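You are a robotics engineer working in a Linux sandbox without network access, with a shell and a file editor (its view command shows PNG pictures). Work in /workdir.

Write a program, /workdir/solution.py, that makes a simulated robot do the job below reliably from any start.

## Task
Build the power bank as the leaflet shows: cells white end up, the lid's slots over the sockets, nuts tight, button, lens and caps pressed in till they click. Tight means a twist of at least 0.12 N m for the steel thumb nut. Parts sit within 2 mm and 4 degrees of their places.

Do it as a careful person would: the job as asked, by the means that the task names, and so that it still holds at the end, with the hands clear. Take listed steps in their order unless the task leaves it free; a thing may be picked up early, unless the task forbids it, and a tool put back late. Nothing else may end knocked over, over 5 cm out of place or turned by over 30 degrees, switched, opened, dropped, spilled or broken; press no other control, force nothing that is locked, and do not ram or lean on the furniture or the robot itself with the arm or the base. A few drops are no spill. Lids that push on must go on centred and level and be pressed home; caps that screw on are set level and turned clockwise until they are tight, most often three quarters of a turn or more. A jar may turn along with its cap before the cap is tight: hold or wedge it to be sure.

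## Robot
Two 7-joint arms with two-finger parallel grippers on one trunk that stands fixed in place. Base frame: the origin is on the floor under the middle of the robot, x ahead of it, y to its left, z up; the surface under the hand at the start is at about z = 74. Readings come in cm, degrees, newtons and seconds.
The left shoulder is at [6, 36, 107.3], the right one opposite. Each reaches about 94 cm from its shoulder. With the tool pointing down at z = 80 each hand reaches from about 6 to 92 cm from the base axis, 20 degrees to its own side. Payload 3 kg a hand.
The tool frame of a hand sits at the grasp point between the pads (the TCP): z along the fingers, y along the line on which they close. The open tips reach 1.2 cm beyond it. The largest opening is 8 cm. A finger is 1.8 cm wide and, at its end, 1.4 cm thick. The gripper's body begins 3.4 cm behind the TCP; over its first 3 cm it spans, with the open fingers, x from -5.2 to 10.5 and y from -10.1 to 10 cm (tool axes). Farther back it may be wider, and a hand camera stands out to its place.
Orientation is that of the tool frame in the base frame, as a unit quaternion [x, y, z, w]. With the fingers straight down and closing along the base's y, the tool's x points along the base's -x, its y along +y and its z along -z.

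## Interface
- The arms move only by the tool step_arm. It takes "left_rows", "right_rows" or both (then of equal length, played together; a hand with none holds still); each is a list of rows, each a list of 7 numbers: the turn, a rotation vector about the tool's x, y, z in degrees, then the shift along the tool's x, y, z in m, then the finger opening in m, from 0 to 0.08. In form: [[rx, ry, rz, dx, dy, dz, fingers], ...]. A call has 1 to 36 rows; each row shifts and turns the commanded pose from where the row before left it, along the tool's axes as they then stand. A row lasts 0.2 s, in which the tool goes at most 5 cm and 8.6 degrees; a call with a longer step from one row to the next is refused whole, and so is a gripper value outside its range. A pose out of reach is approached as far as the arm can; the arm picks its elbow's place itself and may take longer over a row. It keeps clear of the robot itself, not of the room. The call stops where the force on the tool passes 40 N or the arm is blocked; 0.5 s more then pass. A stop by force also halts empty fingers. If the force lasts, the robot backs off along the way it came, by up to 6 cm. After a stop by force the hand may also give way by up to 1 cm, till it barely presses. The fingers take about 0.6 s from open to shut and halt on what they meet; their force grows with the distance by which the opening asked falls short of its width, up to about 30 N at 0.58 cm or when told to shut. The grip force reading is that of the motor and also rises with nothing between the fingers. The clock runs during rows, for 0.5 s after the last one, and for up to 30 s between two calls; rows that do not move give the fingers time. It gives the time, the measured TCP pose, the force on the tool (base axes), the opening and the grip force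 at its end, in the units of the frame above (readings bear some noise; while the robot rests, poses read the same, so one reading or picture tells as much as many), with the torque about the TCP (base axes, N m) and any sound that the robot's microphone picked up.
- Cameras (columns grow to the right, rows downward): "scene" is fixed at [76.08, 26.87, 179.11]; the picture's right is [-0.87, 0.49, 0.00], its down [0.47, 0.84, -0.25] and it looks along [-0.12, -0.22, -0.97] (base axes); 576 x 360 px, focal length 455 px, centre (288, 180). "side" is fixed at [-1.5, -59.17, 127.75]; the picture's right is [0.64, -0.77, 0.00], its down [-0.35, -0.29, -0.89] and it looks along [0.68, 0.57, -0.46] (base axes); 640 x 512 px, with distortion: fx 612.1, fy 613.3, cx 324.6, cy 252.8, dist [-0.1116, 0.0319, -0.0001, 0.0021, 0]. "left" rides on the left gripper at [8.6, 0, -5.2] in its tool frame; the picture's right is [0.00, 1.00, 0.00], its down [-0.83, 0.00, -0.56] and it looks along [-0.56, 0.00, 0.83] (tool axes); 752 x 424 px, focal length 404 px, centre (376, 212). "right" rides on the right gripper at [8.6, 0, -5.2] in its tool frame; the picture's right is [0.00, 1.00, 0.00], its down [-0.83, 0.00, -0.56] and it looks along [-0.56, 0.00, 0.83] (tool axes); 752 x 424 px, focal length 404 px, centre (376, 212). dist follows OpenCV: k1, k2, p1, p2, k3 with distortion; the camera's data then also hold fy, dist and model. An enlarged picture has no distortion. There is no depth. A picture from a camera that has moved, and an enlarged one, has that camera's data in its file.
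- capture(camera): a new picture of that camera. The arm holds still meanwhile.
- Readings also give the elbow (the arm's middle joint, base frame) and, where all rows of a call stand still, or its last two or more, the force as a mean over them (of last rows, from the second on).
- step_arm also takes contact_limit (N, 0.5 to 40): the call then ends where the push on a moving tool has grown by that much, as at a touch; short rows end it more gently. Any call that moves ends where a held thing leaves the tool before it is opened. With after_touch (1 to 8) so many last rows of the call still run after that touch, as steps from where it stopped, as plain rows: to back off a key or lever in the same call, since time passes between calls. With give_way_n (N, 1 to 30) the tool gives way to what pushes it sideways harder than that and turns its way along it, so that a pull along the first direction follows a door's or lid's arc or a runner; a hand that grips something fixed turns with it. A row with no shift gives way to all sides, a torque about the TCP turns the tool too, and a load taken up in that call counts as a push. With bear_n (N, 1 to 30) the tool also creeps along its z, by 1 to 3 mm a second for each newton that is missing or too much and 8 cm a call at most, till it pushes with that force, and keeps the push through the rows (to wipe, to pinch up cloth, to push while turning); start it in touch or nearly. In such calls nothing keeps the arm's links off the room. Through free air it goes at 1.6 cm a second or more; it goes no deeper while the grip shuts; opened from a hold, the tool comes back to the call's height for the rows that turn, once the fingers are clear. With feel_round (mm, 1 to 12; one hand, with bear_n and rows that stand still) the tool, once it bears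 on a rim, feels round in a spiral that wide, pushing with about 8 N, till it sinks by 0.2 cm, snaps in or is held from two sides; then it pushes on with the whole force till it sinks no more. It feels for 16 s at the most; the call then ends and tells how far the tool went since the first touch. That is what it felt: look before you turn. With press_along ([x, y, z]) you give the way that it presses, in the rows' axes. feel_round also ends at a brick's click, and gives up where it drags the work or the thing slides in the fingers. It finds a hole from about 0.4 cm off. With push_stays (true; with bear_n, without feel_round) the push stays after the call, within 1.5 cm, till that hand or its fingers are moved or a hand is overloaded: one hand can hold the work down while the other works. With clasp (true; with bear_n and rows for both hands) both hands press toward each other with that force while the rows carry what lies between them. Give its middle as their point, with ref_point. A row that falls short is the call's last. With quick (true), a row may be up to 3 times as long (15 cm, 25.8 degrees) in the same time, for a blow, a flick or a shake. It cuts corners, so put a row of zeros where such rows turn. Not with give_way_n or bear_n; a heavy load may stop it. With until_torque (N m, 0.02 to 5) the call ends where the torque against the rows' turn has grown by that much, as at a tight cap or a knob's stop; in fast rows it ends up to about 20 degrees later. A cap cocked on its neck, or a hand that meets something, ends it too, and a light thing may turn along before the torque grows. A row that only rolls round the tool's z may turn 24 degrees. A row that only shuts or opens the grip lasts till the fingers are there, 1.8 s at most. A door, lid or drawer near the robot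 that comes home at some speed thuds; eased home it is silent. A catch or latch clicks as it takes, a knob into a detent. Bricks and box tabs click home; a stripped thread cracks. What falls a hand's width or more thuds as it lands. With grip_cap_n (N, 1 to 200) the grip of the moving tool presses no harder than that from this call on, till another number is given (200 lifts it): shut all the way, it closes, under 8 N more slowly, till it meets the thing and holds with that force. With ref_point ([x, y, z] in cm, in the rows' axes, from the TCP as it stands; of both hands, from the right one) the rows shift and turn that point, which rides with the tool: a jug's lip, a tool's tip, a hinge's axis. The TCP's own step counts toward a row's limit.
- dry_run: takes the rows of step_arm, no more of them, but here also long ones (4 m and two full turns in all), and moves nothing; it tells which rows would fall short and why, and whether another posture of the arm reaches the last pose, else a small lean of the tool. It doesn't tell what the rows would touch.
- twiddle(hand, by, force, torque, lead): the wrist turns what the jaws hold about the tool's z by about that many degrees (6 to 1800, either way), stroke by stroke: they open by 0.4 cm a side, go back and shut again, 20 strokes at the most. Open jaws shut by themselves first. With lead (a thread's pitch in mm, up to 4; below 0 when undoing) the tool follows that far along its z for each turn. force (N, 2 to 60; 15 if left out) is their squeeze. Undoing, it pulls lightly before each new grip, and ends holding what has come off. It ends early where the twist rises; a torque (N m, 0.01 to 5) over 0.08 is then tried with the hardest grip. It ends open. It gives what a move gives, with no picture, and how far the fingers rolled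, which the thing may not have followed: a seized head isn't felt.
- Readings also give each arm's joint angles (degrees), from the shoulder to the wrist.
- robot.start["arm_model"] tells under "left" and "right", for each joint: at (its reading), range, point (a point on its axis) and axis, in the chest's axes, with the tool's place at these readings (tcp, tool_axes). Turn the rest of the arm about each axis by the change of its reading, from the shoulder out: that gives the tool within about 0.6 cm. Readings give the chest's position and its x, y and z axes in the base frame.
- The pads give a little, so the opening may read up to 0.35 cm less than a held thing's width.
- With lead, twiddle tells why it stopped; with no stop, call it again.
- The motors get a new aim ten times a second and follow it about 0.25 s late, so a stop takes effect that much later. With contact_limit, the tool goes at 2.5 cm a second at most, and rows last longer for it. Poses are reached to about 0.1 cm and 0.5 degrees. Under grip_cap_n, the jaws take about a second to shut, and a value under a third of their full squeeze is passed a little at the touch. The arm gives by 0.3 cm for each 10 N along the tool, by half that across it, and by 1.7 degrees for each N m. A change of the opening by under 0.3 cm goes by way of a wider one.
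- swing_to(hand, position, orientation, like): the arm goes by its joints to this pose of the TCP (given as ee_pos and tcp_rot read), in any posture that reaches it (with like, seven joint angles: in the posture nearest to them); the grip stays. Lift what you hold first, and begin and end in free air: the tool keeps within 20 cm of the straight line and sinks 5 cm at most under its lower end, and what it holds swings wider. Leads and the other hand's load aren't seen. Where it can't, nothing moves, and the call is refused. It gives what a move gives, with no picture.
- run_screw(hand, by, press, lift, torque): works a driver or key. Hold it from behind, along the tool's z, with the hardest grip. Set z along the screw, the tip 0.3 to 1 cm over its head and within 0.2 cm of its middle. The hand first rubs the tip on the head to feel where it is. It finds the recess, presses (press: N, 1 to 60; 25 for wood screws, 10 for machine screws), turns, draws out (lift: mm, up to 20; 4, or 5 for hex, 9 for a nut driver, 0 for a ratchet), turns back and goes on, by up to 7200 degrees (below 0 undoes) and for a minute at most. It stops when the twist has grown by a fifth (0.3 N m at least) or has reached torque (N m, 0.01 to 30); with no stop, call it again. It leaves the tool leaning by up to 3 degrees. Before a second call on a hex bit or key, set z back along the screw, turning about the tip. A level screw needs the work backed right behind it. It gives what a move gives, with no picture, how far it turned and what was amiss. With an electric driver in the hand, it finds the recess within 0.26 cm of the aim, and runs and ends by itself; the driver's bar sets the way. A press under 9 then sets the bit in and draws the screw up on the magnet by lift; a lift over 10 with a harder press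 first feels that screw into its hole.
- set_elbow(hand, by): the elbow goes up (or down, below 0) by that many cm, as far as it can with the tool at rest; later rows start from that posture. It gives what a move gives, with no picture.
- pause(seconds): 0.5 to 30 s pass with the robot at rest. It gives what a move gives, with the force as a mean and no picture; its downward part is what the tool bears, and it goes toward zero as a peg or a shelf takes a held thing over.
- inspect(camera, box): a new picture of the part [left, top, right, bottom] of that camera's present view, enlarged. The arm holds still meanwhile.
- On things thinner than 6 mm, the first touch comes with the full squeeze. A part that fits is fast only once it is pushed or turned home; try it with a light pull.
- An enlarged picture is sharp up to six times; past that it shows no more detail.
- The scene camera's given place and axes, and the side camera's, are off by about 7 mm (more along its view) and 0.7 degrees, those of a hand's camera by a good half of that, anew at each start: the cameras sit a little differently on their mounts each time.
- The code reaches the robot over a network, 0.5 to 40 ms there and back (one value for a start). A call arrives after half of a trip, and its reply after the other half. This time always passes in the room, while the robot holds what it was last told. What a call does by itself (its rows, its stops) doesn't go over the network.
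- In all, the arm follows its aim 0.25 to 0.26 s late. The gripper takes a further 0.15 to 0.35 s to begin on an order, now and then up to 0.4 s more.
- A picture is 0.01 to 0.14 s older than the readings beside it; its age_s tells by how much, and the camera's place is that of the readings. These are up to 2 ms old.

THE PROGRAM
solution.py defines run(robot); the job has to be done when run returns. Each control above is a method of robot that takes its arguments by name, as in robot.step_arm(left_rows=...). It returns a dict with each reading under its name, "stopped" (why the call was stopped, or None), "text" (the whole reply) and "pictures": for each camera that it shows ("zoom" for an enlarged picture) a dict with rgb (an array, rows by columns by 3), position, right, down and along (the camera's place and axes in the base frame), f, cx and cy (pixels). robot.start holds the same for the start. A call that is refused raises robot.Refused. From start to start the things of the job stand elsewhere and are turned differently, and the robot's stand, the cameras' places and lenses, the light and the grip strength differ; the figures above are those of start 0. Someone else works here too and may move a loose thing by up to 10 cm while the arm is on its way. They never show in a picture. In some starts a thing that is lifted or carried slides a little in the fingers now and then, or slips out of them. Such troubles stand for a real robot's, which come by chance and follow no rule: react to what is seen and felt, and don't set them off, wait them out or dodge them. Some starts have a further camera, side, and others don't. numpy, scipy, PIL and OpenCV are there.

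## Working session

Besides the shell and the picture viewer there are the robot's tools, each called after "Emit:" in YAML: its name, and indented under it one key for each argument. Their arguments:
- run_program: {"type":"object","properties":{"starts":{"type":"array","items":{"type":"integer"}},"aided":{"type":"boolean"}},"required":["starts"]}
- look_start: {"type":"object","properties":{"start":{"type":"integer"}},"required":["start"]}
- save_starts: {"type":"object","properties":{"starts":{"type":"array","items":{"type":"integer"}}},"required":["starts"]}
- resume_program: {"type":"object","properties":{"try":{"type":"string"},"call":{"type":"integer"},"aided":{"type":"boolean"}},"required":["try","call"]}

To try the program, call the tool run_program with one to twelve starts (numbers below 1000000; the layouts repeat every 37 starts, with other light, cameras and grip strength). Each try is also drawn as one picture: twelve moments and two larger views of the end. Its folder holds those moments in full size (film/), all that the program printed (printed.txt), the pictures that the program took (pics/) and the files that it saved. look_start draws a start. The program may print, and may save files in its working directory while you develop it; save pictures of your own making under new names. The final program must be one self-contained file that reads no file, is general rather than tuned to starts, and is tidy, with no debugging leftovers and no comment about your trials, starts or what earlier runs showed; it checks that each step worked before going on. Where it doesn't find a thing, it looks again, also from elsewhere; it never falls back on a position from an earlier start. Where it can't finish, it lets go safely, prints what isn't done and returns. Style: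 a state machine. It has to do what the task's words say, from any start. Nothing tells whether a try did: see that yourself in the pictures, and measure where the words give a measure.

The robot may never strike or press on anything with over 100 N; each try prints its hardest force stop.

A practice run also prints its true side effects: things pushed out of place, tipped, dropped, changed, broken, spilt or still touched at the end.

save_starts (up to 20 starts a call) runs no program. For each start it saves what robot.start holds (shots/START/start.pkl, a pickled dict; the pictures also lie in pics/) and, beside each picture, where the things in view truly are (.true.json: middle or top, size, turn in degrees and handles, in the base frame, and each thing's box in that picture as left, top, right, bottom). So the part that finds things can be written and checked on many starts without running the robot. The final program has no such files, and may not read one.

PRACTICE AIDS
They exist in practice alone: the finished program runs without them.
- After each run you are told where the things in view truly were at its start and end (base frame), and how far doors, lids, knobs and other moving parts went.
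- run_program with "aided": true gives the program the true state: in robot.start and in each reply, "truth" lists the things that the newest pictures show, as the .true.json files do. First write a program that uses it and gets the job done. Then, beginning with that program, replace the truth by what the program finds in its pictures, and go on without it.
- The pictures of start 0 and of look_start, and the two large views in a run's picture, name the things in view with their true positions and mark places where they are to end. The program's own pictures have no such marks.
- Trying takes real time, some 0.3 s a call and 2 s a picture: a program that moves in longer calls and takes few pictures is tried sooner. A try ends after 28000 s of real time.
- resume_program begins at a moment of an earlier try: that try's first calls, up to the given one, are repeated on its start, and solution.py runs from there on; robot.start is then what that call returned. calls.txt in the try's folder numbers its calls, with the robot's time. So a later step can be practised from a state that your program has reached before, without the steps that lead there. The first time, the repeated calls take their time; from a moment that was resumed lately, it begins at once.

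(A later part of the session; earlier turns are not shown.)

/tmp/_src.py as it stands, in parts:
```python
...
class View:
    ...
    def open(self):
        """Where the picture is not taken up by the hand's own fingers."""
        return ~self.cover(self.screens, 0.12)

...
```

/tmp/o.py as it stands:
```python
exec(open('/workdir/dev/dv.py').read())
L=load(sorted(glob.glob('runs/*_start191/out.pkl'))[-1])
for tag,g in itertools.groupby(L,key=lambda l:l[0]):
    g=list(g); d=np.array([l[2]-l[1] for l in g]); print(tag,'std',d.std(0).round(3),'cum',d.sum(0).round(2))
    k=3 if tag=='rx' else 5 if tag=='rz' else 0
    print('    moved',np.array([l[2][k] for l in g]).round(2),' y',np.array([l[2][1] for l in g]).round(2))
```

```bash
cd /workdir && cat dev/dbg.py; cat dev/o.py; cat dev/xl.py
```

```text
# ---- debug wrapper ----
import io,resource,traceback,os
class Spy:
    def __init__(s,robot,n=0): s.robot=robot; s.start=robot.start; s.Refused=robot.Refused; s.n=n; s.t=robot.start.get('time_s',0)
    def __getattr__(s,name):
        def f(**k):
            s.n+=1
            if time.time()-T0>CUT*60: raise TimeoutError('real-time cut-off')
            dropping=name=='step_arm' and inject(k)
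            try: r=getattr(s.robot,name)(**k)
            except s.Refused as e: note(f'   #{s.n} {name} REFUSED {e}'); raise
            if dropping: r['stopped']='the held thing left the tool'; r['text']+='\nINJECTED left the tool'
            s.t=r.get('time_s',s.t)
            if 'truth' in r and r['truth']: s.truth=r['truth']
            if name in('capture','inspect'): return r
            txt=' | '.join(l for l in r['text'].split('\n') if l and not l.startswith(('left_','right_','chest','time_s','truth','left joints','right joints')))
            txt=txt.replace("the force on the tool changed by as much as was asked; the commanded pose now lies on the row's line, as far along as the tool got",'TOUCH')
            if name=='dry_run':
                if 'every row is in reach' not in txt: note(f'   #{s.n} dry {txt[:260]}')
                return r
            hs=[h for h in('left','right') if h+'_rows' in k or k.get('hand')==h]; o={a:b for a,b in k.items() if not a.endswith('_rows') and a!='hand'}
            d=[]
            for h in hs:
                H=getattr(JOB.rig,h); p=np.array(r[h+'_ee_pos'])
                d.append(f"{h[0].upper()}{len(k.get(h+'_rows',[]))} {p[0]:.2f},{p[1]:.2f},{p[2]-74:.2f} err{(p-H.aim[:3,3]).round(2)} F{np.round(r.get(h+'_mean force',r[h+'_ft_force']),1)} w{r[h+'_width']} q{','.join(str(round(a)) for a in r[h+'_joint angles'])}")
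            note(f"   #{s.n} {s.t:.0f}s {name[:4]} {' '.join(d)} {o or ''} {txt[:300]}")
            return r
        return f
T0=time.time(); CUT=40; DROPS={}; TODO=[]
def startno(): return int(os.getcwd().split('start')[-1]) if 'start' in os.getcwd() else 0
def inject(k):
    """TODO: list of (step index, state, share of the way)"""
    J=JOB
    if not J.held or not J.steps: return False
    key=J.held.hand.name+'_rows'; rows=k.get(key,[])
    for item in TODO:
        if item[0]==STEPS.index(J.step) and J.now in item[1] and len(rows)>=8 and 'contact_limit' not in k:
            flat_=[i for i in range(len(rows))]; n=max(1,min(int(item[2]*len(rows)),len(rows)-1,29)); TODO.remove(item)
            wide=min(J.held.hand.width+.7,8)/100; more=(rows[n:n+3]+[[0]*7]*3)[:3]
            k[key]=rows[:n]+[[*r[:6],wide] for r in more]+[[0,0,0,0,0,0,0]]*4; return True
    return False
def note(*a):
    with open('log.txt','a') as f: print(*a,file=f)
def globs():
    g={f'k{i}':k for i,k in enumerate(KINDS)}; g.update({f's{i}':k.shape for i,k in enumerate(KINDS)}); g.update({f'step{i}':s for i,s in enumerate(STEPS)})
    g.update(BASE=BASE,TRAY=TRAY,RACK=RACK,LEAFLET=LEAFLET); return g
def snap(J,state):
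    ids={id(v):k for k,v in globs().items()}; ids.update({id(J.rig):'rig',id(J.rig.left):'left',id(J.rig.right):'right'})
    class P(pickle.Pickler):
        def persistent_id(s,o):
            if isinstance(o,type) and o.__name__ in globals() and globals()[o.__name__] is o and o.__module__==Job.__module__: return 'class:'+o.__name__
            return ids.get(id(o))
        def reducer_override(s,o):
            if type(o).__module__==Job.__module__ and not isinstance(o,type):
                return (object.__new__,(type(o),),o.__dict__)
            return NotImplemented
    b=io.BytesIO(); d={k:v for k,v in J.__dict__.items() if k not in('rig','pictures','trouble') and not callable(v)}
    P(b).dump(dict(job=d,hands={h.name:{k:v for k,v in h.__dict__.items() if k!='rig'} for h in J.rig.hands}))
    with open('states.pkl','ab') as f: pickle.dump((J.rig.robot.n,state,b.getvalue()),f)
def unsnap(J,blob):
    g=globs(); g.update(rig=J.rig,left=J.rig.left,right=J.rig.right)
    class U(pickle.Unpickler):
        def persistent_load(s,k): return globals()[k[6:]] if k.startswith('class:') else g[k]
    d=U(io.BytesIO(blob)).load(); J.__dict__.update(d['job'])
    for h in J.rig.hands: h.__dict__.update(d['hands'][h.name])
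def stream(path):
    with open(path,'rb') as f:
        while True:
            try: yield pickle.load(f)
            except EOFError: return
def shot(tag,views,kind,before,after,score):
    vs=[dict(view=1,png=cv2.imencode('.jpg',v.rgb,[1,96,cv2.IMWRITE_JPEG_SAMPLING_FACTOR,cv2.IMWRITE_JPEG_SAMPLING_FACTOR_444])[1].tobytes(),f=v.f,cx=v.centre[0]+.5,cy=v.centre[1]+.5,tool=v.tool,mount=inverse(v.tool)@v.pose,width=getattr(v,'width',8)) for v in views]
    with open('looks.pkl','ab') as f: pickle.dump(dict(n=JOB.rig.robot.n,tag=tag,views=vs,kind=kind.name,before=before,after=after,score=score),f)
    note(f"  look#{JOB.rig.robot.n} {tag} {kind.name} score {score:.2f} moved",None if after is None else np.r_[after[:3,3]-before[:3,3],untwist(after@inverse(before))[3:]].round(2))
RECENT=[]
_pic2=Hand.picture
def _picture2(self,box=None):
    v=_pic2(self,box); RECENT.append(v); del RECENT[:-4]; return v
Hand.picture=_picture2
def pmode(p):
    u=p.pose[2,:3]; k=np.abs(u).argmax(); return ('+-'[int(u[k]<0)]+'xyz'[k])+('' if abs(u[k])>.997 else f'~{math.degrees(math.acos(abs(u[k]))):.0f}')
def mdesc(m): return f"{m.name}{m.hand.name[0].upper()}t{angle_between(m.tool[:3,2],-EZ):.0f}y{tool_yaw(m.tool):.0f}o{m.opening:.2f}^{m.rise:.2f}c{m.cost:.1f}"
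_route=next_route
def next_route(*a,**k):
    r=_route(*a,**k); note('  route',r and (r[0].part.kind.name,pmode(r[0].part),r[0].part.middle.round(2)),r and ' > '.join(map(mdesc,r))); return r
def run(robot):
    global JOB
    n=0
    if RESUME:
        n,sname,blob=[x for x in stream(f'/workdir/{RESUME[0]}/states.pkl') if x[0]==RESUME[1]][RESUME[2] if len(RESUME)>2 else -1]
        fake=dict(f=403.7,cx=376,cy=212,rgb=np.zeros((424,752,3))); robot.start['pictures']=dict(left=fake,right=fake)
    J=JOB=Job(Spy(robot,n)); events=[]
    if RESUME:
        unsnap(J,blob)
        for h in J.rig.hands: h.read(robot.start)
    if not RESUME and (keepsteps:=PART.get(int(os.getcwd().split('start')[-1]) if 'start' in os.getcwd() else 0,PART.get(None))):
        J.steps=[STEPS[k] for k in keepsteps]; ts0=J.take_stock
    instrument(J); TODO.extend(DROPS.get(startno(),DROPS.get(None,[]))); J.now=''
    def wrapstate(name):
        f=getattr(J,name)
        def g():
            kn=J.step.kind.name if J.steps else ''
            note(f"== #{J.rig.robot.n} {J.rig.robot.t:.0f}s cpu{time.process_time():.0f} {name} {kn}({STEPS.index(J.step) if J.steps else 20})")
            J.now=name
            if name in SNAPS: snap(J,name)
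            try: return f()
            except Setback as e:
                note('!! SETBACK',e); events.append(f'#{J.rig.robot.n} {str(e)[:75]}')
                if SKIP and 'no way' in str(e) and J.step.kind.small and not J.held: J.steps.pop(0); return J.choose
                raise
            except J.rig.robot.Refused as e: events.append(f'#{J.rig.robot.n} refused {e}'); raise
        g.__name__=name; setattr(J,name,g)
    for name in STATES:
        if hasattr(J,name): wrapstate(name)
    if RESUME: J.survey,first=getattr(J,sname),J.survey; old=J.survey; J.survey=lambda:(setattr(J,'survey',first),old)[1]
    try: J.run()
    except Exception: print(traceback.format_exc()[-900:])
    try: judge(robot)
    except Exception: print(traceback.format_exc()[-300:])
    print(f'{J.rig.robot.t:.0f}s calls {J.rig.robot.n} cpu {time.process_time():.0f} MB {resource.getrusage(0).ru_maxrss//1000}',*events[:8],sep='; ')
def judge(robot):
    T=robot.capture(camera='scene').get('truth')
    if not T or JOB.steps: return
    keep('end',T); D=JOB.bench.base; out=[]; h=JOB.rig.right; top=apply(JOB.datum,(0,0,10.1))
    JOB.travel(h,h.seeing(top,24,tipped(0,0),180) if h.reaches(h.seeing(top,24,tipped(0,0),180)) else h.seeing(top,24,tipped(30,15),30))
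    h.zoom(apply(JOB.datum,[(x,y,10.1) for x in(-2,2) for y in(-2,2)]),1.); keep('endview',RECENT[-1]); T2=getattr(JOB.rig.robot,'truth',[]); JOB.park(h)
    T=T+[t for t in T2 if t['name'] not in [u['name'] for u in T]]
    for nm,kind in(('power button',BUTTON),('torch lens',LENS),('dust cap',CAP),('steel thumb nut',NUT),('power bank lid',LID),('lithium cell',CELL),('upright charging board',CHARGER),('contact bar',BAR),('socket board',SOCKET_BOARD),('aluminium sleeve',SLEEVE)):
        for t in T:
            if t['name']==nm:
                off=min((apply(inverse(D),t['centre'])-s.place-kind.middle for s in STEPS if s.kind is kind),key=np.linalg.norm)
                bad=np.linalg.norm(off)>.19 or t['tilt']>3
                if bad or kind in PLUGS: out.append(f"{kind.name[:3]}{'!' if bad else ''}"+','.join(str(round(10*x)) for x in off)+(f"t{t['tilt']}" if t['tilt'] else ''))
    print('judge',*out)
STATES='survey calibrate take_stock choose examine plan pick measure hand_over put_down drag carry enter go_back tighten press check find_lid recover let_go give_up finish report'.split()
SNAPS={'choose','plan','press','tighten','check','recover','finish','enter','measure'}
def instrument(J):
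    ts,hs,mh,fih,hov,inp=J.take_stock,J.has_slid,J.measure_hold,J.fits_in_hand,J.hover,J.in_place; F=[]
    def take_stock():
        J.surveys=getattr(J,'surveys',0)+1; keep('out' if J.surveys==1 else f'out{J.rig.robot.n}',dict(truth=J.rig.robot.start.get('truth'),survey=[dict(hand=h.name,full=w,tiles=t) for h,w,t in J.pictures],cal={h.name:dict(mount=h.mount,base=J.datum) for h in J.rig.hands}))
        s=ts(); B=J.bench; note('  stock',' '.join(f'{p.kind.name[:4]}{pmode(p)}@{p.middle[0]:.1f},{p.middle[1]:.1f}:{p.score:.2f}' for p in B.loose),'missing',[k.name for k in KINDS if B.missing(k)]); return s
    J.take_stock=take_stock
    def fits(*h):
        F.clear()
        for f in fih(*h): F.append(f); yield f
    J.fits_in_hand=fits
    def has_slid():
        held=J.held; r=hs(); b=max(F,key=lambda f:f[0]); shot('hand',RECENT[-1:],held.kind,held.part.pose,b[1],b[0]); note(f'  as thought {F[0][0]:.2f}','SLID' if r else ''); return r
    J.has_slid=has_slid
    def measure_hold(helper):
        held=J.held; before=held.part.pose; r=mh(helper); b=max(F,key=lambda f:f[0]); shot('two',RECENT[-2:],held.kind,before,b[1],b[0]); pads=held.hand.pose@shift(0,0,.6)
        note(f'  as thought {F[0][0]:.2f}',r,'in tool',untwist(inverse(pads)@held.part.pose@inverse(before)@pads).round(2)); return r
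    J.measure_hold=measure_hold
    global fit_part
    _fp=fit_part
    def hover():
        global fit_part
        def fp(views,kind,guess,*a,**k):
            r=_fp(views,kind,guess,*a,**k); shot('hover',views,kind,guess,r.pose,r.score); return r
        fit_part=fp
        try: return hov()
        finally: fit_part=_fp
    J.hover=hover
    def in_place(views,target,*a,**k):
        r=inp(views,target,*a,**k); shot('place',views,target.kind,target.pose,r and r.pose,r.score if r else 0); return r
    J.in_place=in_place
    _rep=Bench.replace
    def replace(B,suspect,part):
        shot('examine',VIEWS[0] if VIEWS else [],part.kind if part else suspect.kind,suspect.pose,part and part.pose,part.score if part else 0); return _rep(B,suspect,part)
    Bench.replace=replace
    _id=Bench.identify; VIEWS=[]
    def identify(B,views,suspect):
        r=_id(B,views,suspect); VIEWS[:]=[list(views)]; note(f'  identify {len(views)} views {suspect.kind.name}@{suspect.middle.round(1)} s{suspect.score:.2f} -> {r.kind.name}{pmode(r)}@{r.middle.round(1)} {r.score:.2f} col {colour_match(views,r,B.things(but=suspect)):.2f}'); return r
    Bench.identify=identify
RESUME=None; SKIP=False; PART={}
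CUT=70
# ---- development helpers (not part of the solution) ----
import pickle,time
np.set_printoptions(precision=3,suppress=True,linewidth=170)
def keep(name,obj):
    def slim(o):
        if isinstance(o,View):
            return dict(view=1,png=cv2.imencode('.png',o.rgb)[1].tobytes(),f=o.f,cx=o.centre[0]+.5,cy=o.centre[1]+.5,tool=o.tool,mount=inverse(o.tool)@o.pose,width=getattr(o,'width',None))
        if isinstance(o,dict): return {k:slim(v) for k,v in o.items()}
        if isinstance(o,(list,tuple)): return [slim(v) for v in o]
        return o
    pickle.dump(slim(obj),open(name+'.pkl','wb'))
_pic=Hand.picture
def _picture(self,box=None):
    v=_pic(self,box); v.width=self.width; return v
Hand.picture=_picture
def said(rig):
    skip=('left_','right_','chest','time_s','truth','left joints','right joints')
    return ' | '.join(l for l in rig.reply['text'].split('\n') if l and not l.startswith(skip))
def rig0(robot):
    if 'left' not in robot.start.get('pictures',{}):
        fake=dict(f=403.7,cx=376,cy=212,rgb=np.zeros((424,752,3)))
        robot.start['pictures']=dict(left=fake,right=fake)
    rig=Rig(robot); N=rig.left.mount
    rig.right.mount=N@twist([-0.319,-0.071,0.2,0.181,0.167,-0.225]); rig.left.mount=N@twist([-0.211,-0.194,-0.187,-0.015,-0.189,0.022])
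    return rig
BASE0=flat(69.003,5.005,74.0,-90.02)
def lift(p,dz): return shift(0,0,dz)@p
def at_z(p,z): return placed(p,np.r_[p[:2,3],z])
def travel(h,goal,z=96,**k):
    z=max(z,goal[2,3]); return h.move(at_z(h.aim,max(z,h.aim[2,3])),at_z(goal,z),goal,**k)
def err(h,goal=None): 
    g=h.aim if goal is None else goal; return np.r_[h.pose[:3,3]-g[:3,3],untwist(h.pose@inverse(g))[3:]]
def log(h,tag,goal=None): print(tag,'z',round(h.pose[2,3]-TABLE,2),'err',err(h,goal).round(2),'F',h.force.round(1),'w',h.width,'gf',h.rig.reply[h.name+'_gripper_force'],'t',h.rig.reply['time_s'],said(h.rig))
def grip(yaw,tip): return pointing((0,0,tip+FINGER_TIP),-EZ,yaw)
OUT={}
def xpick(h,shape,P,g,wide,tag,spread=[.3,.3,.05,1,1,3],cap=15,rnd=False):
    travel(h,lift(P@g,5),opening=wide,rest=2)
    v=h.zoom(apply(P,shape.skin),.6); Q=fit_pose([v],shape,P,spread,.3); print(tag,'found',untwist(inverse(P)@Q),support([v],shape,Q)); OUT[tag+'_pre']=v
    P=placed(P,Q[:3,3]) if rnd else Q
    goal=P@g
    h.move(lift(goal,.8),pace=2); s=h.move(goal,pace=.4,contact_limit=5); log(h,'at')
    h.move(opening=0,rest=1,grip_cap_n=cap); log(h,'shut')
    g=inverse(P)@h.pose; g[1,3]=0 if abs(g[1,1])>.9 else g[1,3]
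    h.move(lift(h.aim,2),pace=1); 
    return g
def xinhand(h,shape,g,tag,spread=[.2,.1,.1,2,2,2]):
    P=h.pose@inverse(g); v=h.zoom(apply(P,shape.skin),.4); OUT[tag+'_in']=v
    Q=fit_pose([v],shape,P,spread,.2); print(tag,'in hand',untwist(inverse(P)@Q),support([v],shape,Q)); OUT[tag+'_inpose']=Q
    return inverse(Q)@h.pose
def xput(h,shape,S,g,tag,entry,release,wide,limit=4,spread=[.2,.1,.1,2,2,2]):
    travel(h,lift(S@g,entry+1.5),rest=2,pace=3,z=max(96,(S@g)[2,3]+entry+2))
    g=xinhand(h,shape,g,tag,spread); goal=S@g
    h.move(lift(goal,entry+.5),pace=1); h.move(lift(goal,entry+.2),pace=.2); log(h,'near')
    s=h.move(lift(goal,release),pace=0.15 if entry-release<2 else .3,contact_limit=limit); log(h,'down',goal)
    if wide is not None:
        h.move(opening=wide,rest=3); h.move(lift(h.aim,4),pace=1.5,rest=2); xcheck(h,shape,S,tag)
    return g
def xcheck(h,shape,S,tag):
    v=h.zoom(apply(S,shape.skin),.6); OUT[tag+'_seat']=v
    Q=fit_pose([v],shape,S,[.15,.15,.3,1,1,1],.3); print(tag,'seated',untwist(inverse(S)@Q),support([v],shape,Q))
def park(h): travel(h,pointing((42,38*h.side,108)),z=102)
_said=said
def said(rig): return _said(rig).replace('the force on the tool changed by as much as was asked; the commanded pose now lies on the row\'s line, as far along as the tool got','TOUCH')
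def truthof(rig,name,near):
    t=[t for t in rig.reply.get('truth',[]) if name in t['name']] if isinstance(rig.reply.get('truth'),list) else [t for t in rig.reply['truth']['things'] if name in t['name']]
    return min(t,key=lambda t:distance(t['centre'][:2],near[:2]))
def xget(h,name,shape,P,g,wide,tag,**k):
    for attempt in range(4):
        travel(h,lift(P@g,5),opening=wide,rest=2)
        try:
            t=truthof(h.rig,name,P[:3,3])
            if distance(t['centre'][:2],P[:2,3])>.25: print('moved',t); P=flat(*t['centre'][:2],P[2,3],yaw_of(P)+wrap(t['yaw']-yaw_of(P),180))
        except Exception as e: print('no truth',e)
        G=xpick(h,shape,P,g,wide,tag,**k); w=h.width
        s=h.move(lift(h.aim,3),pace=2,rest=3); log(h,'lifted')
        if h.width>.5*w and w>.05: return G
    raise RuntimeError('lost')
```

```bash
cd /workdir && awk '/== .* enter nut/{p=1} p{print} /== .* (choose|find_lid)/{p=0}' runs/057_start373/log.txt | cut -c1-430 | head -60
```

```text
== #555 753s cpu80 enter nut(14)
   #556 755s step R5 68.85,-1.16,12.02 err[-0.15  0.08  0.16] F[ 0.2 -0.2 -0.1] w1.69 q25,44,4,85,-4,50,-44 {'contact_limit': 4.0} 
   #557 756s step R2 69.03,-1.33,11.85 err[ 0.03 -0.09 -0.01] F[-0.5  0.4 -0.3] w1.69 q25,44,4,85,-4,50,-44 {'contact_limit': 4.0} 
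   #558 757s step R2 69.03,-1.32,11.87 err[ 0.03 -0.08  0.01] F[-0.4  0.  -0.4] w1.69 q25,44,4,85,-4,50,-44 {'contact_limit': 4.0} 
   #559 758s step R2 69.03,-1.32,11.87 err[ 0.03 -0.08  0.01] F[0.3 0.9 0. ] w1.69 q25,44,4,85,-4,50,-44 {'contact_limit': 4.0} 
   #560 760s step R2 68.99,-1.23,11.86 err[-0.01  0.01 -0.  ] F[ 0.2  0.4 -0.1] w1.69 q25,44,4,85,-4,50,-44 {'contact_limit': 4.0} 
   #561 761s step R9 68.95,-1.22,11.38 err[-0.05  0.02  0.67] F[-0.1 -0.1  0. ] w1.69 q25,45,4,85,-4,50,-44 {'contact_limit': 4.0} stopped in row 5 (right hand): TOUCH
== #561 761s cpu80 tighten nut(14)
   #562 803s twid R0 69.02,-1.21,11.27 err[ 0.07  0.01 -0.11] F[-0.1 -0.  -0.1] w2.82 q42,46,-17,85,16,51,106 {'by': 700, 'force': 30, 'torque': 0.14, 'lead': 0.8} fingers rolled: 700.0 | strokes: 5
  look#563 place nut score 0.98 moved [ 0.01  0.05 -0.15 -0.15  0.13  0.  ]
   #564 804s step R3 69.00,-1.20,11.39 err[-0.    0.02 -0.04] F[ 0.3 -0.2 -0.2] w2.82 q42,46,-17,84,16,52,106 {'contact_limit': 4.0} 
   #565 865s twid R0 69.00,-1.32,11.19 err[-0.   -0.1  -0.24] F[-0.4  0.1 -0.1] w2.79 q40,46,-14,84,13,51,108 {'by': 1500, 'force': 30, 'torque': 0.14, 'lead': 0.8} fingers rolled: 900.0 | strokes: 6
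  look#566 place nut score 0.95 moved [-0.02 -0.02 -0.18 -0.1   0.13  0.  ]
   #567 867s step R3 69.05,-1.14,11.30 err[0.05 0.08 0.05] F[-0.  -0.2 -0.2] w2.79 q40,46,-14,84,13,52,108 {'contact_limit': 4.0} 
   #568 868s step R2 69.05,-1.16,11.18 err[ 0.05  0.06 -0.07] F[ 0.1 -0.5  1. ] w2.79 q40,46,-14,84,13,52,108 {'contact_limit': 4.0} 
   #569 868s step R2 68.99,-1.20,11.29 err[-0.01  0.02  0.04] F[-0.3  0.4  0. ] w2.79 q40,46,-14,84,13,52,108 {'contact_limit': 4.0} 
   #570 925s twid R0 69.04,-1.29,11.03 err[ 0.04 -0.07 -0.22] F[ 0.  -0.2 -0. ] w2.79 q11,48,23,83,-21,53,-74 {'by': 1500, 'force': 30, 'torque': 0.14, 'lead': 0.8} fingers rolled: 569.0 | strokes: 6 | stopped: the twist at the wrist rose to the torque asked for
   #571 939s twid R0 69.04,-1.32,11.05 err[ 0.   -0.03  0.02] F[0.1 0.  0.1] w2.79 q17,46,15,84,-14,52,-37 {'by': 60, 'force': 30, 'torque': 0.22, 'lead': 0.8} fingers rolled: 30.0 | strokes: 2 | stopped: the twist at the wrist rose to the torque asked for
   #572 941s step R6 69.22,-1.26,14.95 err[ 0.18  0.06 -0.1 ] F[-0.   0.4  0.2] w2.79 q16,43,16,83,-14,56,-37  
== #572 941s cpu80 check nut(14)
  look#573 place nut score 0.96 moved [ 0.05 -0.03 -0.05 -0.28  0.04  0.  ]
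== #573 941s cpu80 choose nut(15)
== #595 971s cpu80 enter nut(15)
   #596 972s step R5 69.05,-8.73,11.97 err[0.05 0.07 0.1 ] F[-0.2  0.2 -0.2] w1.7 q20,39,3,94,-3,47,-50 {'contact_limit': 4.0} 
   #597 973s step R2 69.04,-8.74,11.87 err[0.04 0.06 0.  ] F[-0.1  0.2 -0.5] w1.7 q20,39,3,94,-3,47,-50 {'contact_limit': 4.0} 
   #598 974s step R2 69.00,-8.87,11.86 err[-0.   -0.07 -0.01] F[-0.3  0.  -0.4] w1.7 q20,39,3,95,-3,47,-50 {'contact_limit': 4.0} 
   #599 975s step R2 68.99,-8.79,11.75 err[-0.01  0.01 -0.12] F[ 0.2 -0.2  0.1] w1.7 q20,39,3,95,-3,46,-50 {'contact_limit': 4.0} 
   #600 976s step R2 69.00,-8.79,11.76 err[-0.    0.01 -0.11] F[-0.3  0.6  0.6] w1.7 q20,39,3,95,-3,46,-50 {'contact_limit': 4.0} 
   #601 978s step R9 68.95,-8.83,11.46 err[-0.05 -0.03  0.74] F[ 0.6 -0.2 -1. ] w1.7 q20,39,3,95,-3,46,-50 {'contact_limit': 4.0} stopped in row 6 (right hand): TOUCH
== #601 978s cpu80 tighten nut(15)
   #602 1019s twid R0 68.95,-8.88,11.29 err[ 0.   -0.05 -0.17] F[-0.   0.1  0. ] w2.83 q38,40,-18,95,16,46,99 {'by': 700, 'force': 30, 'torque': 0.14, 'lead': 0.8} fingers rolled: 700.0 | strokes: 5
  look#603 place nut score 0.98 moved [-0.05 -0.01 -0.16 -0.14  0.07  0.  ]
   #604 1021s step R3 68.95,-8.85,11.48 err[-0.05 -0.03  0.06] F[ 0.1 -0.3 -0.1] w2.83 q39,41,-18,94,15,48,100 {'contact_limit': 4.0} 
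   #605 1022s step R2 69.03,-8.81,11.36 err[ 0.03  0.01 -0.06] F[0.2 0.4 0.6] w2.83 q39,41,-18,94,15,48,100 {'contact_limit': 4.0} 
   #606 1022s step R2 69.03,-8.80,11.37 err[ 0.03  0.02 -0.05] F[-0.1  0.6  0.2] w2.83 q39,41,-18,94,15,48,100 {'contact_limit': 4.0} 
   #607 1084s twid R0 68.96,-8.85,11.21 err[-0.04 -0.03 -0.21] F[ 0.   0.3 -0. ] w2.82 q37,40,-16,95,14,47,111 {'by': 1500, 'force': 30, 'torque': 0.14, 'lead': 0.8} fingers rolled: 910.0 | strokes: 6
  look#608 place nut score 0.95 moved [-0.04  0.01 -0.17 -0.1   0.04  0.  ]
   #609 1085s step R3 68.95,-8.84,11.21 err[-0.05 -0.02 -0.04] F[ 0.  -0.   0.4] w2.82 q37,40,-16,95,14,47,111 {'contact_limit': 4.0} 
   #610 1142s twid R0 69.00,-8.87,11.06 err[ 0.   -0.05 -0.19] F[0.  0.1 0.2] w2.78 q7,41,19,94,-18,47,-61 {'by': 1500, 'force': 30, 'torque': 0.14, 'lead': 0.8} fingers rolled: 569.0 | strokes: 6 | stopped: the twist at the wrist rose to the torque asked for
   #611 1154s twid R0 68.95,-8.86,11.05 err[-0.05  0.01 -0.01] F[-0.3  0.1 -0.1] w2.78 q9,41,17,94,-16,47,-48 {'by': 60, 'force': 30, 'torque': 0.22, 'lead': 0.8} fingers rolled: 2.0 | strokes: 2 | stopped: the twist at the wrist rose to the torque asked for
   #612 1156s step R6 68.89,-8.83,15.10 err[-0.06  0.03  0.05] F[ 0.1 -0.   0.1] w2.78 q8,37,18,94,-14,51,-49  
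== #612 1156s cpu81 check nut(15)
  look#613 place nut score 0.94 moved [-0.03 -0.02 -0.04 -0.26  0.05  0.  ]
== #613 1156s cpu81 find_lid button(16)
```

```bash
cd /workdir && python3 - <<'EOF'
import glob,re,collections
# per nut: sequence of twiddles and fitted heights in the debug runs
seqs=[]
for f in sorted(glob.glob('runs/05[0-7]_*/log.txt'))+sorted(glob.glob('runs/04[5-9]_*/log.txt')):
    cur=None
    for l in open(f):
        if l.startswith('=='):
            if cur: seqs.append((f[5:17],cur))
            cur=[] if ' tighten ' in l else None
        elif cur is not None:
            if ' twid ' in l:
                z=float(re.search(r'[LR]0 [-\d.]+,[-\d.]+,([-\d.]+)',l).group(1))
                by=re.search(r"'by': (\d+)",l).group(1); rolled=re.search(r'(\d+) degrees',l)
                cur.append(f"T{by}:{rolled.group(1) if rolled else '?'}{'!' if 'rose to the torque' in l else ''}@{z:.2f}")
            elif 'look#' in l:
                m=re.search(r'score ([\d.]+) moved (None|\[.*\])',l)
                cur.append(f"[s{m.group(1)} "+('None' if m.group(2)=='None' else m.group(2)[1:-1].split()[2])+']')
print(len(seqs))
for f,s in seqs[-150:]: print(f,*s)
EOF
```

```text
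126
050_start311 T700:?@11.25 [s0.93 -0.12] T1500:?@11.24 [s0.91 -0.22] T1500:?!@11.14 T60:?!@11.15
050_start311 T700:?@11.26 [s0.93 -0.1] T1500:?@11.35 [s0.89 -0.23] T1500:?!@11.17 T60:?!@11.16
050_start312 T700:?@11.29 [s0.98 -0.11] T1500:?@11.10 [s0.96 -0.2] T1500:?!@11.11 T60:?@11.11 T60:?!@11.10
050_start312 T700:?@11.82 [s0.99 -0.12] T1500:?@11.31 [s0.95 -0.23] T1500:?!@11.12 T60:?@11.11 T60:?!@11.11
050_start313 T700:?@11.24 [s0.98 -0.13] T1500:?@11.31 [s0.94 -0.18] T1500:?!@10.90 T60:?@10.91 T60:?!@10.92
050_start313 T700:?@11.29 [s0.95 -0.11] T1500:?@11.25 [s0.93 -0.22] T1500:?!@11.14 T60:?@11.14 T60:?!@11.12
050_start314 T700:?@11.24 [s0.91 -0.11] T1500:?@11.33 [s0.93 -0.21] T1500:?!@11.16 T60:?!@11.17
050_start314 T700:?@11.69 [s0.94 -0.11] T1500:?@11.32 [s0.94 -0.18] T1500:?!@11.16 T60:?!@11.14
050_start315 T700:?@11.20 [s0.98 -0.11] T1500:?@11.27 [s0.95 -0.25] T1500:?!@11.12 T60:?!@11.10
050_start315 T700:?@11.24 [s0.98 -0.11] T1500:?@11.33 [s0.96 -0.21] T1500:?!@11.15 T60:?!@11.14
050_start316 T700:?@11.34 [s0.87 -0.11] T1500:?@11.29 [s0.84 -0.2] T1500:?!@11.22 T60:?!@11.23
050_start316 T700:?@11.30 [s0.92 -0.13] T1500:?@11.32 [s0.93 -0.16] T1500:?!@11.17 T60:?!@11.15
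050_start317 T700:?@11.31 [s0.98 -0.14] T1500:?@11.16 [s0.95 -0.22] T1500:?!@11.13 T60:?!@11.14
050_start317 T700:?@11.28 [s0.96 -0.12] T1500:?@11.28 [s0.94 -0.21] T1500:?!@11.21 T60:?!@11.21
050_start318 T700:?@11.26 [s0.93 -0.12] T1500:?@11.30 [s0.91 -0.19] T1500:?!@11.08 T60:?!@11.08
050_start318 T700:?@11.25 [s0.90 -0.1] T1500:?@11.39 [s0.92 -0.21] T1500:?!@11.12 T60:?!@11.13
051_start319 T700:?@12.18 [s0.93 -0.1] T1500:?@11.30 [s0.93 -0.18] T1500:?!@11.17 T60:?!@11.18
051_start319 T700:?@11.83 [s0.93 -0.08] T1500:?@11.24 [s0.93 -0.22] T1500:?!@11.05 T60:?!@11.06
051_start320 T700:?@11.29 [s0.97 -0.12] T1500:?@11.12 [s0.95 -0.21] T1500:?!@11.10 T60:?@11.10 T60:?!@11.10
051_start320 T700:?@11.28 [s0.97 -0.13] T1500:?@11.12 [s0.96 -0.2] T1500:?!@11.18 T60:?@11.17 T60:?!@11.17
051_start322 T700:?@11.24 [s0.97 -0.12] T1500:?@11.17 [s0.92 -0.19] T1500:?!@11.15 T60:?!@11.10
051_start322 T700:?@11.24 [s0.96 -0.15] T1500:?@11.30 [s0.96 -0.18] T1500:?!@11.25 T60:?!@11.26
051_start323 T700:?@11.25 [s0.98 -0.12] T1500:?@11.19 [s0.97 -0.19] T1500:?!@11.17 T60:?@11.18 T60:?!@11.18
051_start323 T700:?@11.28 [s0.97 -0.12] T1500:?@11.31 [s0.98 -0.19] T1500:?!@11.10 T60:?@11.10 T60:?!@11.10
051_start324 T700:?@11.28 [s0.98 -0.11] T1500:?@11.37 [s0.95 -0.21] T1500:?!@11.23 T60:?@11.26 T60:?!@11.27
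051_start324 T700:?@11.25 [s0.99 -0.13] T1500:?@11.43 [s0.95 -0.17] T1500:?!@11.13 T60:?@11.10 T60:?!@11.09
051_start325 T700:?@11.22 [s0.86 -0.1] T1500:?@11.30 [s0.89 -0.23] T1500:?!@11.12 T60:?!@11.12
051_start325 T700:?@11.29 [s0.92 -0.11] T1500:?@11.29 [s0.92 -0.21] T1500:?!@11.29 T60:?!@11.28
051_start326 T700:?@11.30 [s0.98 -0.14] T1500:?@11.23 [s0.97 -0.2] T1500:?!@11.18 T60:?@11.18 T60:?!@11.18
051_start326 T700:?@11.29 [s1.00 -0.12] T1500:?@11.29 [s0.97 -0.17] T1500:?!@11.23 T60:?@11.23 T60:?!@11.24
052_start327 T700:?@11.66 [s0.97 -0.11] T1500:?@11.16 [s0.93 -0.21] T1500:?!@11.05 T60:?!@11.04
052_start328 T700:?@11.21 [s0.93 -0.14] T1500:?@11.22 [s0.94 -0.19] T1500:?!@11.21 T60:?@11.22 T60:?!@11.22
052_start328 T700:?@11.34 [s0.98 -0.11] T1500:?@11.34 [s0.95 -0.21] T1500:?!@11.08 T60:?@11.09 T60:?!@11.09
052_start329 T700:?@11.31 [s0.99 -0.08] T1500:?@11.25 [s0.95 -0.22] T1500:?!@11.09 T60:?@11.07 T60:?!@11.07
052_start329 T700:?@11.25 [s0.97 -0.11] T1500:?@11.25 [s0.94 -0.18] T1500:?!@11.16 T60:?!@11.16
052_start330 T700:?@11.31 [s0.97 -0.08] T1500:?@11.27 [s0.95 -0.21] T1500:?!@11.16 T60:?@11.15 T60:?!@11.15
052_start330 T700:?@11.37 [s0.96 -0.09] T1500:?@11.46 [s0.95 -0.18] T1500:?!@11.23 T60:?@11.25 T60:?!@11.25
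052_start332 T700:?@11.29 [s0.96 -0.08] T1500:?@11.40 [s0.94 -0.23] T1500:?!@11.08 T60:?!@11.12
052_start332 T700:?@11.25 [s0.98 -0.13] T1500:?@11.19 [s0.95 -0.17] T1500:?!@11.09 T60:?@11.10 T60:?!@11.10
052_start333 T700:?@11.41 [s0.98 -0.1] T1500:?@11.28 [s0.96 -0.21] T1500:?!@11.07 T60:?!@11.07
052_start333 T700:?@11.30 [s0.94 -0.11] T1500:?@11.20 [s0.96 -0.2] T1500:?!@11.27 T60:?!@11.28
053_start335 T700:?@11.38 [s0.97 -0.11] T1500:?@11.35 [s0.93 -0.2] T1500:?!@11.17 T60:?!@11.17
053_start335 T700:?@11.39 [s0.98 -0.11] T1500:?@11.40 [s0.95 -0.2] T1500:?!@11.20 T60:?!@11.21
053_start336 T700:?@11.36 [s0.97 -0.09] T1500:?@11.26 [s0.94 -0.21] T1500:?!@11.13 T60:?@11.13 T60:?!@11.11
053_start336 T700:?@11.59 [s0.96 -0.11] T1500:?@11.27 [s0.94 -0.18] T1500:?!@11.17 T60:?@11.17 T60:?!@11.18
053_start337 T700:?@11.24 [s0.92 -0.1] T1500:?@11.19 [s0.95 -0.2] T1500:?!@11.14 T60:?!@11.14
053_start337 T700:?@11.36 [s0.95 -0.1] T1500:?@11.22 [s0.93 -0.2] T1500:?!@11.16 T60:?!@11.17
053_start338 T700:?@11.37 [s0.97 -0.11] T1500:?@11.18 [s0.95 -0.22] T1500:?!@11.06 T60:?@11.07 T60:?!@11.05
053_start340 T700:?@11.34 [s0.98 -0.1] T1500:?@11.24 [s0.97 -0.19] T1500:?!@11.16 T60:?!@11.15
053_start340 T700:?@11.31 [s0.97 -0.1] T1500:?@11.32 [s0.96 -0.19] T1500:?!@11.21 T60:?!@11.23
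053_start341 T700:?@11.35 [s0.98 -0.09] T1500:?@11.17 [s0.94 -0.21] T1500:?!@11.06 T60:?@11.05 T60:?!@11.06
053_start341 T700:?@11.32 [s0.99 -0.09] T1500:?@11.22 [s0.92 -0.22] T1500:?!@11.13 T60:?@11.15 T60:?!@11.15
053_start342 T700:?@11.27 [s0.98 -0.11] T1500:?@11.26 [s0.95 -0.21] T1500:?!@11.10 T60:?!@11.10
053_start342 T700:?@11.70 [s0.96 -0.12] T1500:?@11.23 [s0.97 -0.2] T1500:?!@11.06 T60:?!@11.08
054_start343 T700:?@11.30 [s0.95 -0.12] T1500:?@11.23 [s0.94 -0.23] T1500:?!@11.14 T60:?@11.15 T60:?!@11.16
054_start343 T700:?@11.59 [s0.96 -0.13] T1500:?@11.38 [s0.94 -0.18] T1500:?!@11.27 T60:?@11.26 T60:?!@11.23
054_start344 T700:?@11.33 [s0.95 -0.1] T1500:?@11.27 [s0.95 -0.2] T1500:?!@11.14 T60:?!@11.16
054_start344 T700:?@11.32 [s0.94 -0.13] T1500:?@11.24 [s0.94 -0.18] T1500:?!@11.17 T60:?!@11.18
054_start345 T700:?@11.33 [s0.99 -0.11] T1500:?@11.14 [s0.93 -0.21] T1500:?!@11.18 T60:?@11.17 T60:?!@11.16
054_start345 T700:?@11.33 [s0.96 -0.14] T1500:?@11.24 [s0.96 -0.17] T1500:?!@11.27 T60:?@11.27 T60:?!@11.27
054_start346 T700:?@11.31 [s0.97 -0.11] T1500:?@11.37 [s0.97 -0.2] T1500:?!@11.19 T60:?@11.19 T60:?!@11.19
054_start346 T700:?@11.30 [s0.97 -0.14] T1500:?@11.33 [s0.98 -0.2] T1500:?!@11.05 T60:?@11.05 T60:?!@11.04
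054_start347 T700:?@11.23 [s0.99 -0.12] T1500:?@11.32 [s0.94 -0.19] T1500:?!@11.23 T60:?@11.23 T60:?!@11.24
054_start347 T700:?@12.03 [s0.99 -0.11] T1500:?@11.28 [s0.97 -0.21] T1500:?!@11.26 T60:?@11.26 T60:?!@11.26
054_start348 T700:?@11.30 [s0.97 -0.09] T1500:?@11.27 [s0.92 -0.24] T1500:?!@11.27 T60:?!@11.25
054_start348 T700:?@11.28 [s0.99 -0.11] T1500:?@11.28 [s0.93 -0.22] T1500:?!@11.14 T60:?!@11.12
054_start349 T700:?@11.36 [s0.99 -0.12] T1500:?@11.23 [s0.99 -0.17] T1500:?!@11.21 T60:?@11.20 T60:?!@11.20
054_start349 T700:?@11.93 [s0.97 -0.06] T1500:?@11.38 [s0.93 -0.26] T1500:?!@11.19 T60:?@11.16 T60:?!@11.16
054_start351 T700:?@11.35 [s0.98 -0.11] T1500:?@11.24 [s0.99 -0.2] T1500:?!@11.19 T60:?!@11.18
054_start351 T700:?@11.76 [s0.99 -0.11] T1500:?@11.30 [s0.99 -0.21] T1500:?!@11.23 T60:?!@11.23
054_start352 T700:?@11.19 [s0.96 -0.11] T1500:?@11.17 [s0.94 -0.24] T1500:?!@11.12 T60:?!@11.11
054_start352 T700:?@11.27 [s0.98 -0.11] T1500:?@11.33 [s0.97 -0.19] T1500:?!@11.06 T60:?!@11.07
055_start353 T700:?@11.85 [s0.96 -0.11] T1500:?@11.23 [s0.96 -0.21] T1500:?!@11.25 T60:?!@11.27
055_start353 T700:?@11.66 [s0.95 -0.11] T1500:?@11.35 [s0.93 -0.18] T1500:?!@11.20 T60:?!@11.20
055_start354 T700:?@11.41 [s0.94 -0.12] T1500:?@11.33 [s0.88 -0.23] T1500:?!@11.07 T60:?!@11.05
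055_start354 T700:?@11.25 [s0.98 -0.13] T1500:?@11.32 [s0.92 -0.19] T1500:?!@11.15 T60:?!@11.15
055_start355 T700:?@11.28 [s0.96 -0.11] T1500:?@11.36 [s0.94 -0.19] T1500:?!@11.14 T60:?!@11.15
055_start355 T700:?@11.25 [s0.98 -0.1] T1500:?@11.38 [s0.98 -0.2] T1500:?!@11.20 T60:?!@11.20
055_start356 T700:?@11.31 [s0.98 -0.12] T1500:?@11.38 [s0.91 -0.17] T1500:?!@11.17 T60:?@11.14 T60:?!@11.15
055_start356 T700:?@11.65 [s0.93 -0.1] T1500:?@11.34 [s0.94 -0.19] T1500:?!@11.31 T60:?!@11.28
055_start357 T700:?@11.30 [s0.99 -0.1] T1500:?@11.35 [s0.96 -0.19] T1500:?!@11.19 T60:?@11.19 T60:?!@11.15
055_start357 T700:?@11.27 [s0.99 -0.1] T1500:?@11.28 [s0.97 -0.19] T1500:?!@11.14 T60:?@11.12 T60:?!@11.12
055_start358 T700:?@11.25 [s0.99 -0.08] T1500:?@11.20 [s0.94 -0.22] T1500:?!@11.10 T60:?@11.10 T60:?!@11.10
055_start358 T700:?@11.26 [s0.95 -0.12] T1500:?@11.15 [s0.94 -0.18] T1500:?!@11.17 T60:?@11.15 T60:?!@11.15
055_start359 T700:?@11.21 [s0.98 -0.12] T1500:?@11.23 [s0.93 -0.2] T1500:?!@11.12 T60:?!@11.12
055_start359 T700:?@11.66 [s0.98 -0.09] T1500:?@11.30 [s0.95 -0.22] T1500:?!@11.09 T60:?!@11.07
055_start360 T700:?@11.23 [s0.98 -0.12] T1500:?@11.27 [s0.98 -0.16] T1500:?!@11.23 T60:?@11.22 T60:?!@11.21
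055_start360 T700:?@11.37 [s0.98 -0.11] T1500:?@11.33 [s0.98 -0.2] T1500:?!@11.16 T60:?!@11.15
055_start361 T700:?@11.37 [s0.90 -0.12] T1500:?@11.31 [s0.93 -0.21] T1500:?!@11.26 T60:?!@11.27
055_start361 T700:?@11.32 [s0.98 -0.12] T1500:?@11.22 [s0.94 -0.19] T1500:?!@11.03 T60:?!@11.01
055_start362 T700:?@11.28 [s0.95 -0.14] T1500:?@11.21 [s0.91 -0.22] T1500:?!@11.09 T60:?!@11.09
055_start362 T700:?@11.26 [s0.96 -0.14] T1500:?@11.21 [s0.98 -0.21] T1500:?!@11.06 T60:?!@11.05
055_start364 T700:?@11.21 [s0.91 -0.11] T1500:?@11.21 [s0.92 -0.19] T1500:?!@11.09 T60:?!@11.09
055_start364 T700:?@11.78 [s0.96 -0.08] T1500:?@11.27 [s0.95 -0.23] T1500:?!@11.20 T60:?!@11.20
057_start373 T700:?@11.27 [s0.98 -0.15] T1500:?@11.19 [s0.95 -0.18] T1500:?!@11.03 T60:?!@11.05
057_start373 T700:?@11.29 [s0.98 -0.16] T1500:?@11.21 [s0.95 -0.17] T1500:?!@11.06 T60:?!@11.05
057_start374 T700:?@11.37 [s0.98 -0.11] T1500:?@11.20 [s0.95 -0.21] T1500:?!@11.14 T60:?@11.12 T60:?!@11.13
057_start374 T700:?@11.25 [s0.98 -0.11] T1500:?@11.33 [s0.95 -0.17] T1500:?!@11.26 T60:?@11.25 T60:?!@11.25
057_start375 T700:?@11.23 [s0.92 -0.11] T1500:?@11.33 [s0.89 -0.24] T1500:?!@11.15 T60:?@11.15 T60:?!@11.15
057_start375 T700:?@11.20 [s0.92 -0.13] T1500:?@11.22 [s0.89 -0.22] T1500:?!@11.16 T60:?@11.17 T60:?!@11.15
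057_start376 T700:?@11.24 [s1.00 -0.13] T1500:?@11.20 [s0.97 -0.18] T1500:?!@11.16 T60:?!@11.14
057_start376 T700:?@11.27 [s0.99 -0.13] T1500:?@11.27 [s0.93 -0.18] T1500:?!@11.13 T60:?!@11.13
057_start377 T700:?@11.43 [s0.98 -0.12] T1500:?@11.21 [s1.00 -0.21] T1500:?!@11.15 T60:?@11.13 T60:?!@11.13
057_start377 T700:?@11.31 [s0.99 -0.12] T1500:?@11.30 [s0.98 -0.2] T1500:?!@11.20 T60:?@11.22 T60:?!@11.23
057_start378 T700:?@11.29 [s0.94 -0.13] T1500:?@11.25 [s0.87 -0.18] T1500:?!@11.26 T60:?!@11.25
057_start378 T700:?@11.27 [s0.96 -0.11] T1500:?@11.29 [s0.92 -0.2] T1500:?!@11.10 T60:?!@11.11
057_start379 T700:?@11.35 [s0.96 -0.11] T1500:?@11.16 [s0.96 -0.2] T1500:?!@11.14 T60:?!@11.14
057_start379 T700:?@11.30 [s0.97 -0.1] T1500:?@11.26 [s0.96 -0.2] T1500:?!@11.09 T60:?!@11.08
057_start380 T700:?@11.29 [s0.96 -0.13] T1500:?@11.18 [s0.94 -0.22] T1500:?!@10.97 T60:?@10.99 T60:?!@10.98
057_start380 T700:?@11.27 [s0.97 -0.09] T1500:?@11.41 [s0.96 -0.23] T1500:?!@11.07 T60:?@11.07 T60:?!@11.05
057_start381 T700:?@11.83 [s0.96 -0.09] T1500:?@11.25 [s0.93 -0.23] T1500:?!@11.10 T60:?!@11.13
057_start381 T700:?@11.29 [s0.98 -0.09] T1500:?@11.34 [s0.94 -0.2] T1500:?!@11.12 T60:?!@11.11
049_start296 T700:?@11.38 [s0.99 -0.11] T1500:?@11.33 [s0.93 -0.19] T1500:?!@11.21 T60:?!@11.21
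049_start296 T700:?@11.37 [s0.98 -0.09] T1500:?@11.31 [s0.93 -0.21] T1500:?!@11.30 T60:?!@11.31
049_start300 T700:?@11.31 [s0.90 -0.09] T1500:?@11.19 [s0.91 -0.22] T1500:?!@11.17 T60:?!@11.14
049_start300 T700:?@11.26 [s0.95 -0.11] T1500:?@11.31 [s0.91 -0.18] T1500:?!@11.19 T60:?!@11.22
049_start305 T700:?@11.35 [s0.86 -0.09] T1500:?@11.21 [s0.89 -0.21] T1500:?!@11.22 T60:?!@11.21
049_start305 T700:?@11.26 [s0.92 -0.1] T1500:?@11.21 [s0.91 -0.18] T1500:?!@11.06 T60:?!@11.05
049_start306 T700:?@11.23 [s0.93 -0.12] T1500:?@11.28 [s0.88 -0.22] T1500:?!@11.16 T60:?@11.16 T60:?!@11.16
049_start306 T700:?@11.26 [s0.89 -0.08] T1500:?@11.42 [s0.89 -0.21] T1500:?!@11.07 T60:?@11.06 T60:?!@11.06
049_start308 T700:?@11.23 [s0.95 -0.12] T1500:?@11.29 [s0.94 -0.21] T1500:?!@11.09 T60:?@11.09 T60:?!@11.08
049_start308 T700:?@11.29 [s0.98 -0.12] T1500:?@11.27 [s0.97 -0.2] T1500:?!@11.11 T60:?@11.11 T60:?!@11.10
049_start309 T700:?@11.31 [s0.95 -0.12] T1500:?@11.33 [s0.92 -0.19] T1500:?!@11.23 T60:?!@11.23
049_start309 T700:?@11.37 [s0.98 -0.12] T1500:?@11.32 [s0.90 -0.18] T1500:?!@11.26 T60:?!@11.26
049_start310 T700:?@11.27 [s0.93 -0.11] T1500:?@11.21 [s0.89 -0.16] T1500:?!@11.15 T60:?@11.14 T60:?!@11.15
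049_start310 T700:?@11.92 [s0.90 -0.1] T1500:?@11.28 [s0.90 -0.21] T1500:?!@11.05 T60:?@11.05 T60:?!@11.05
```

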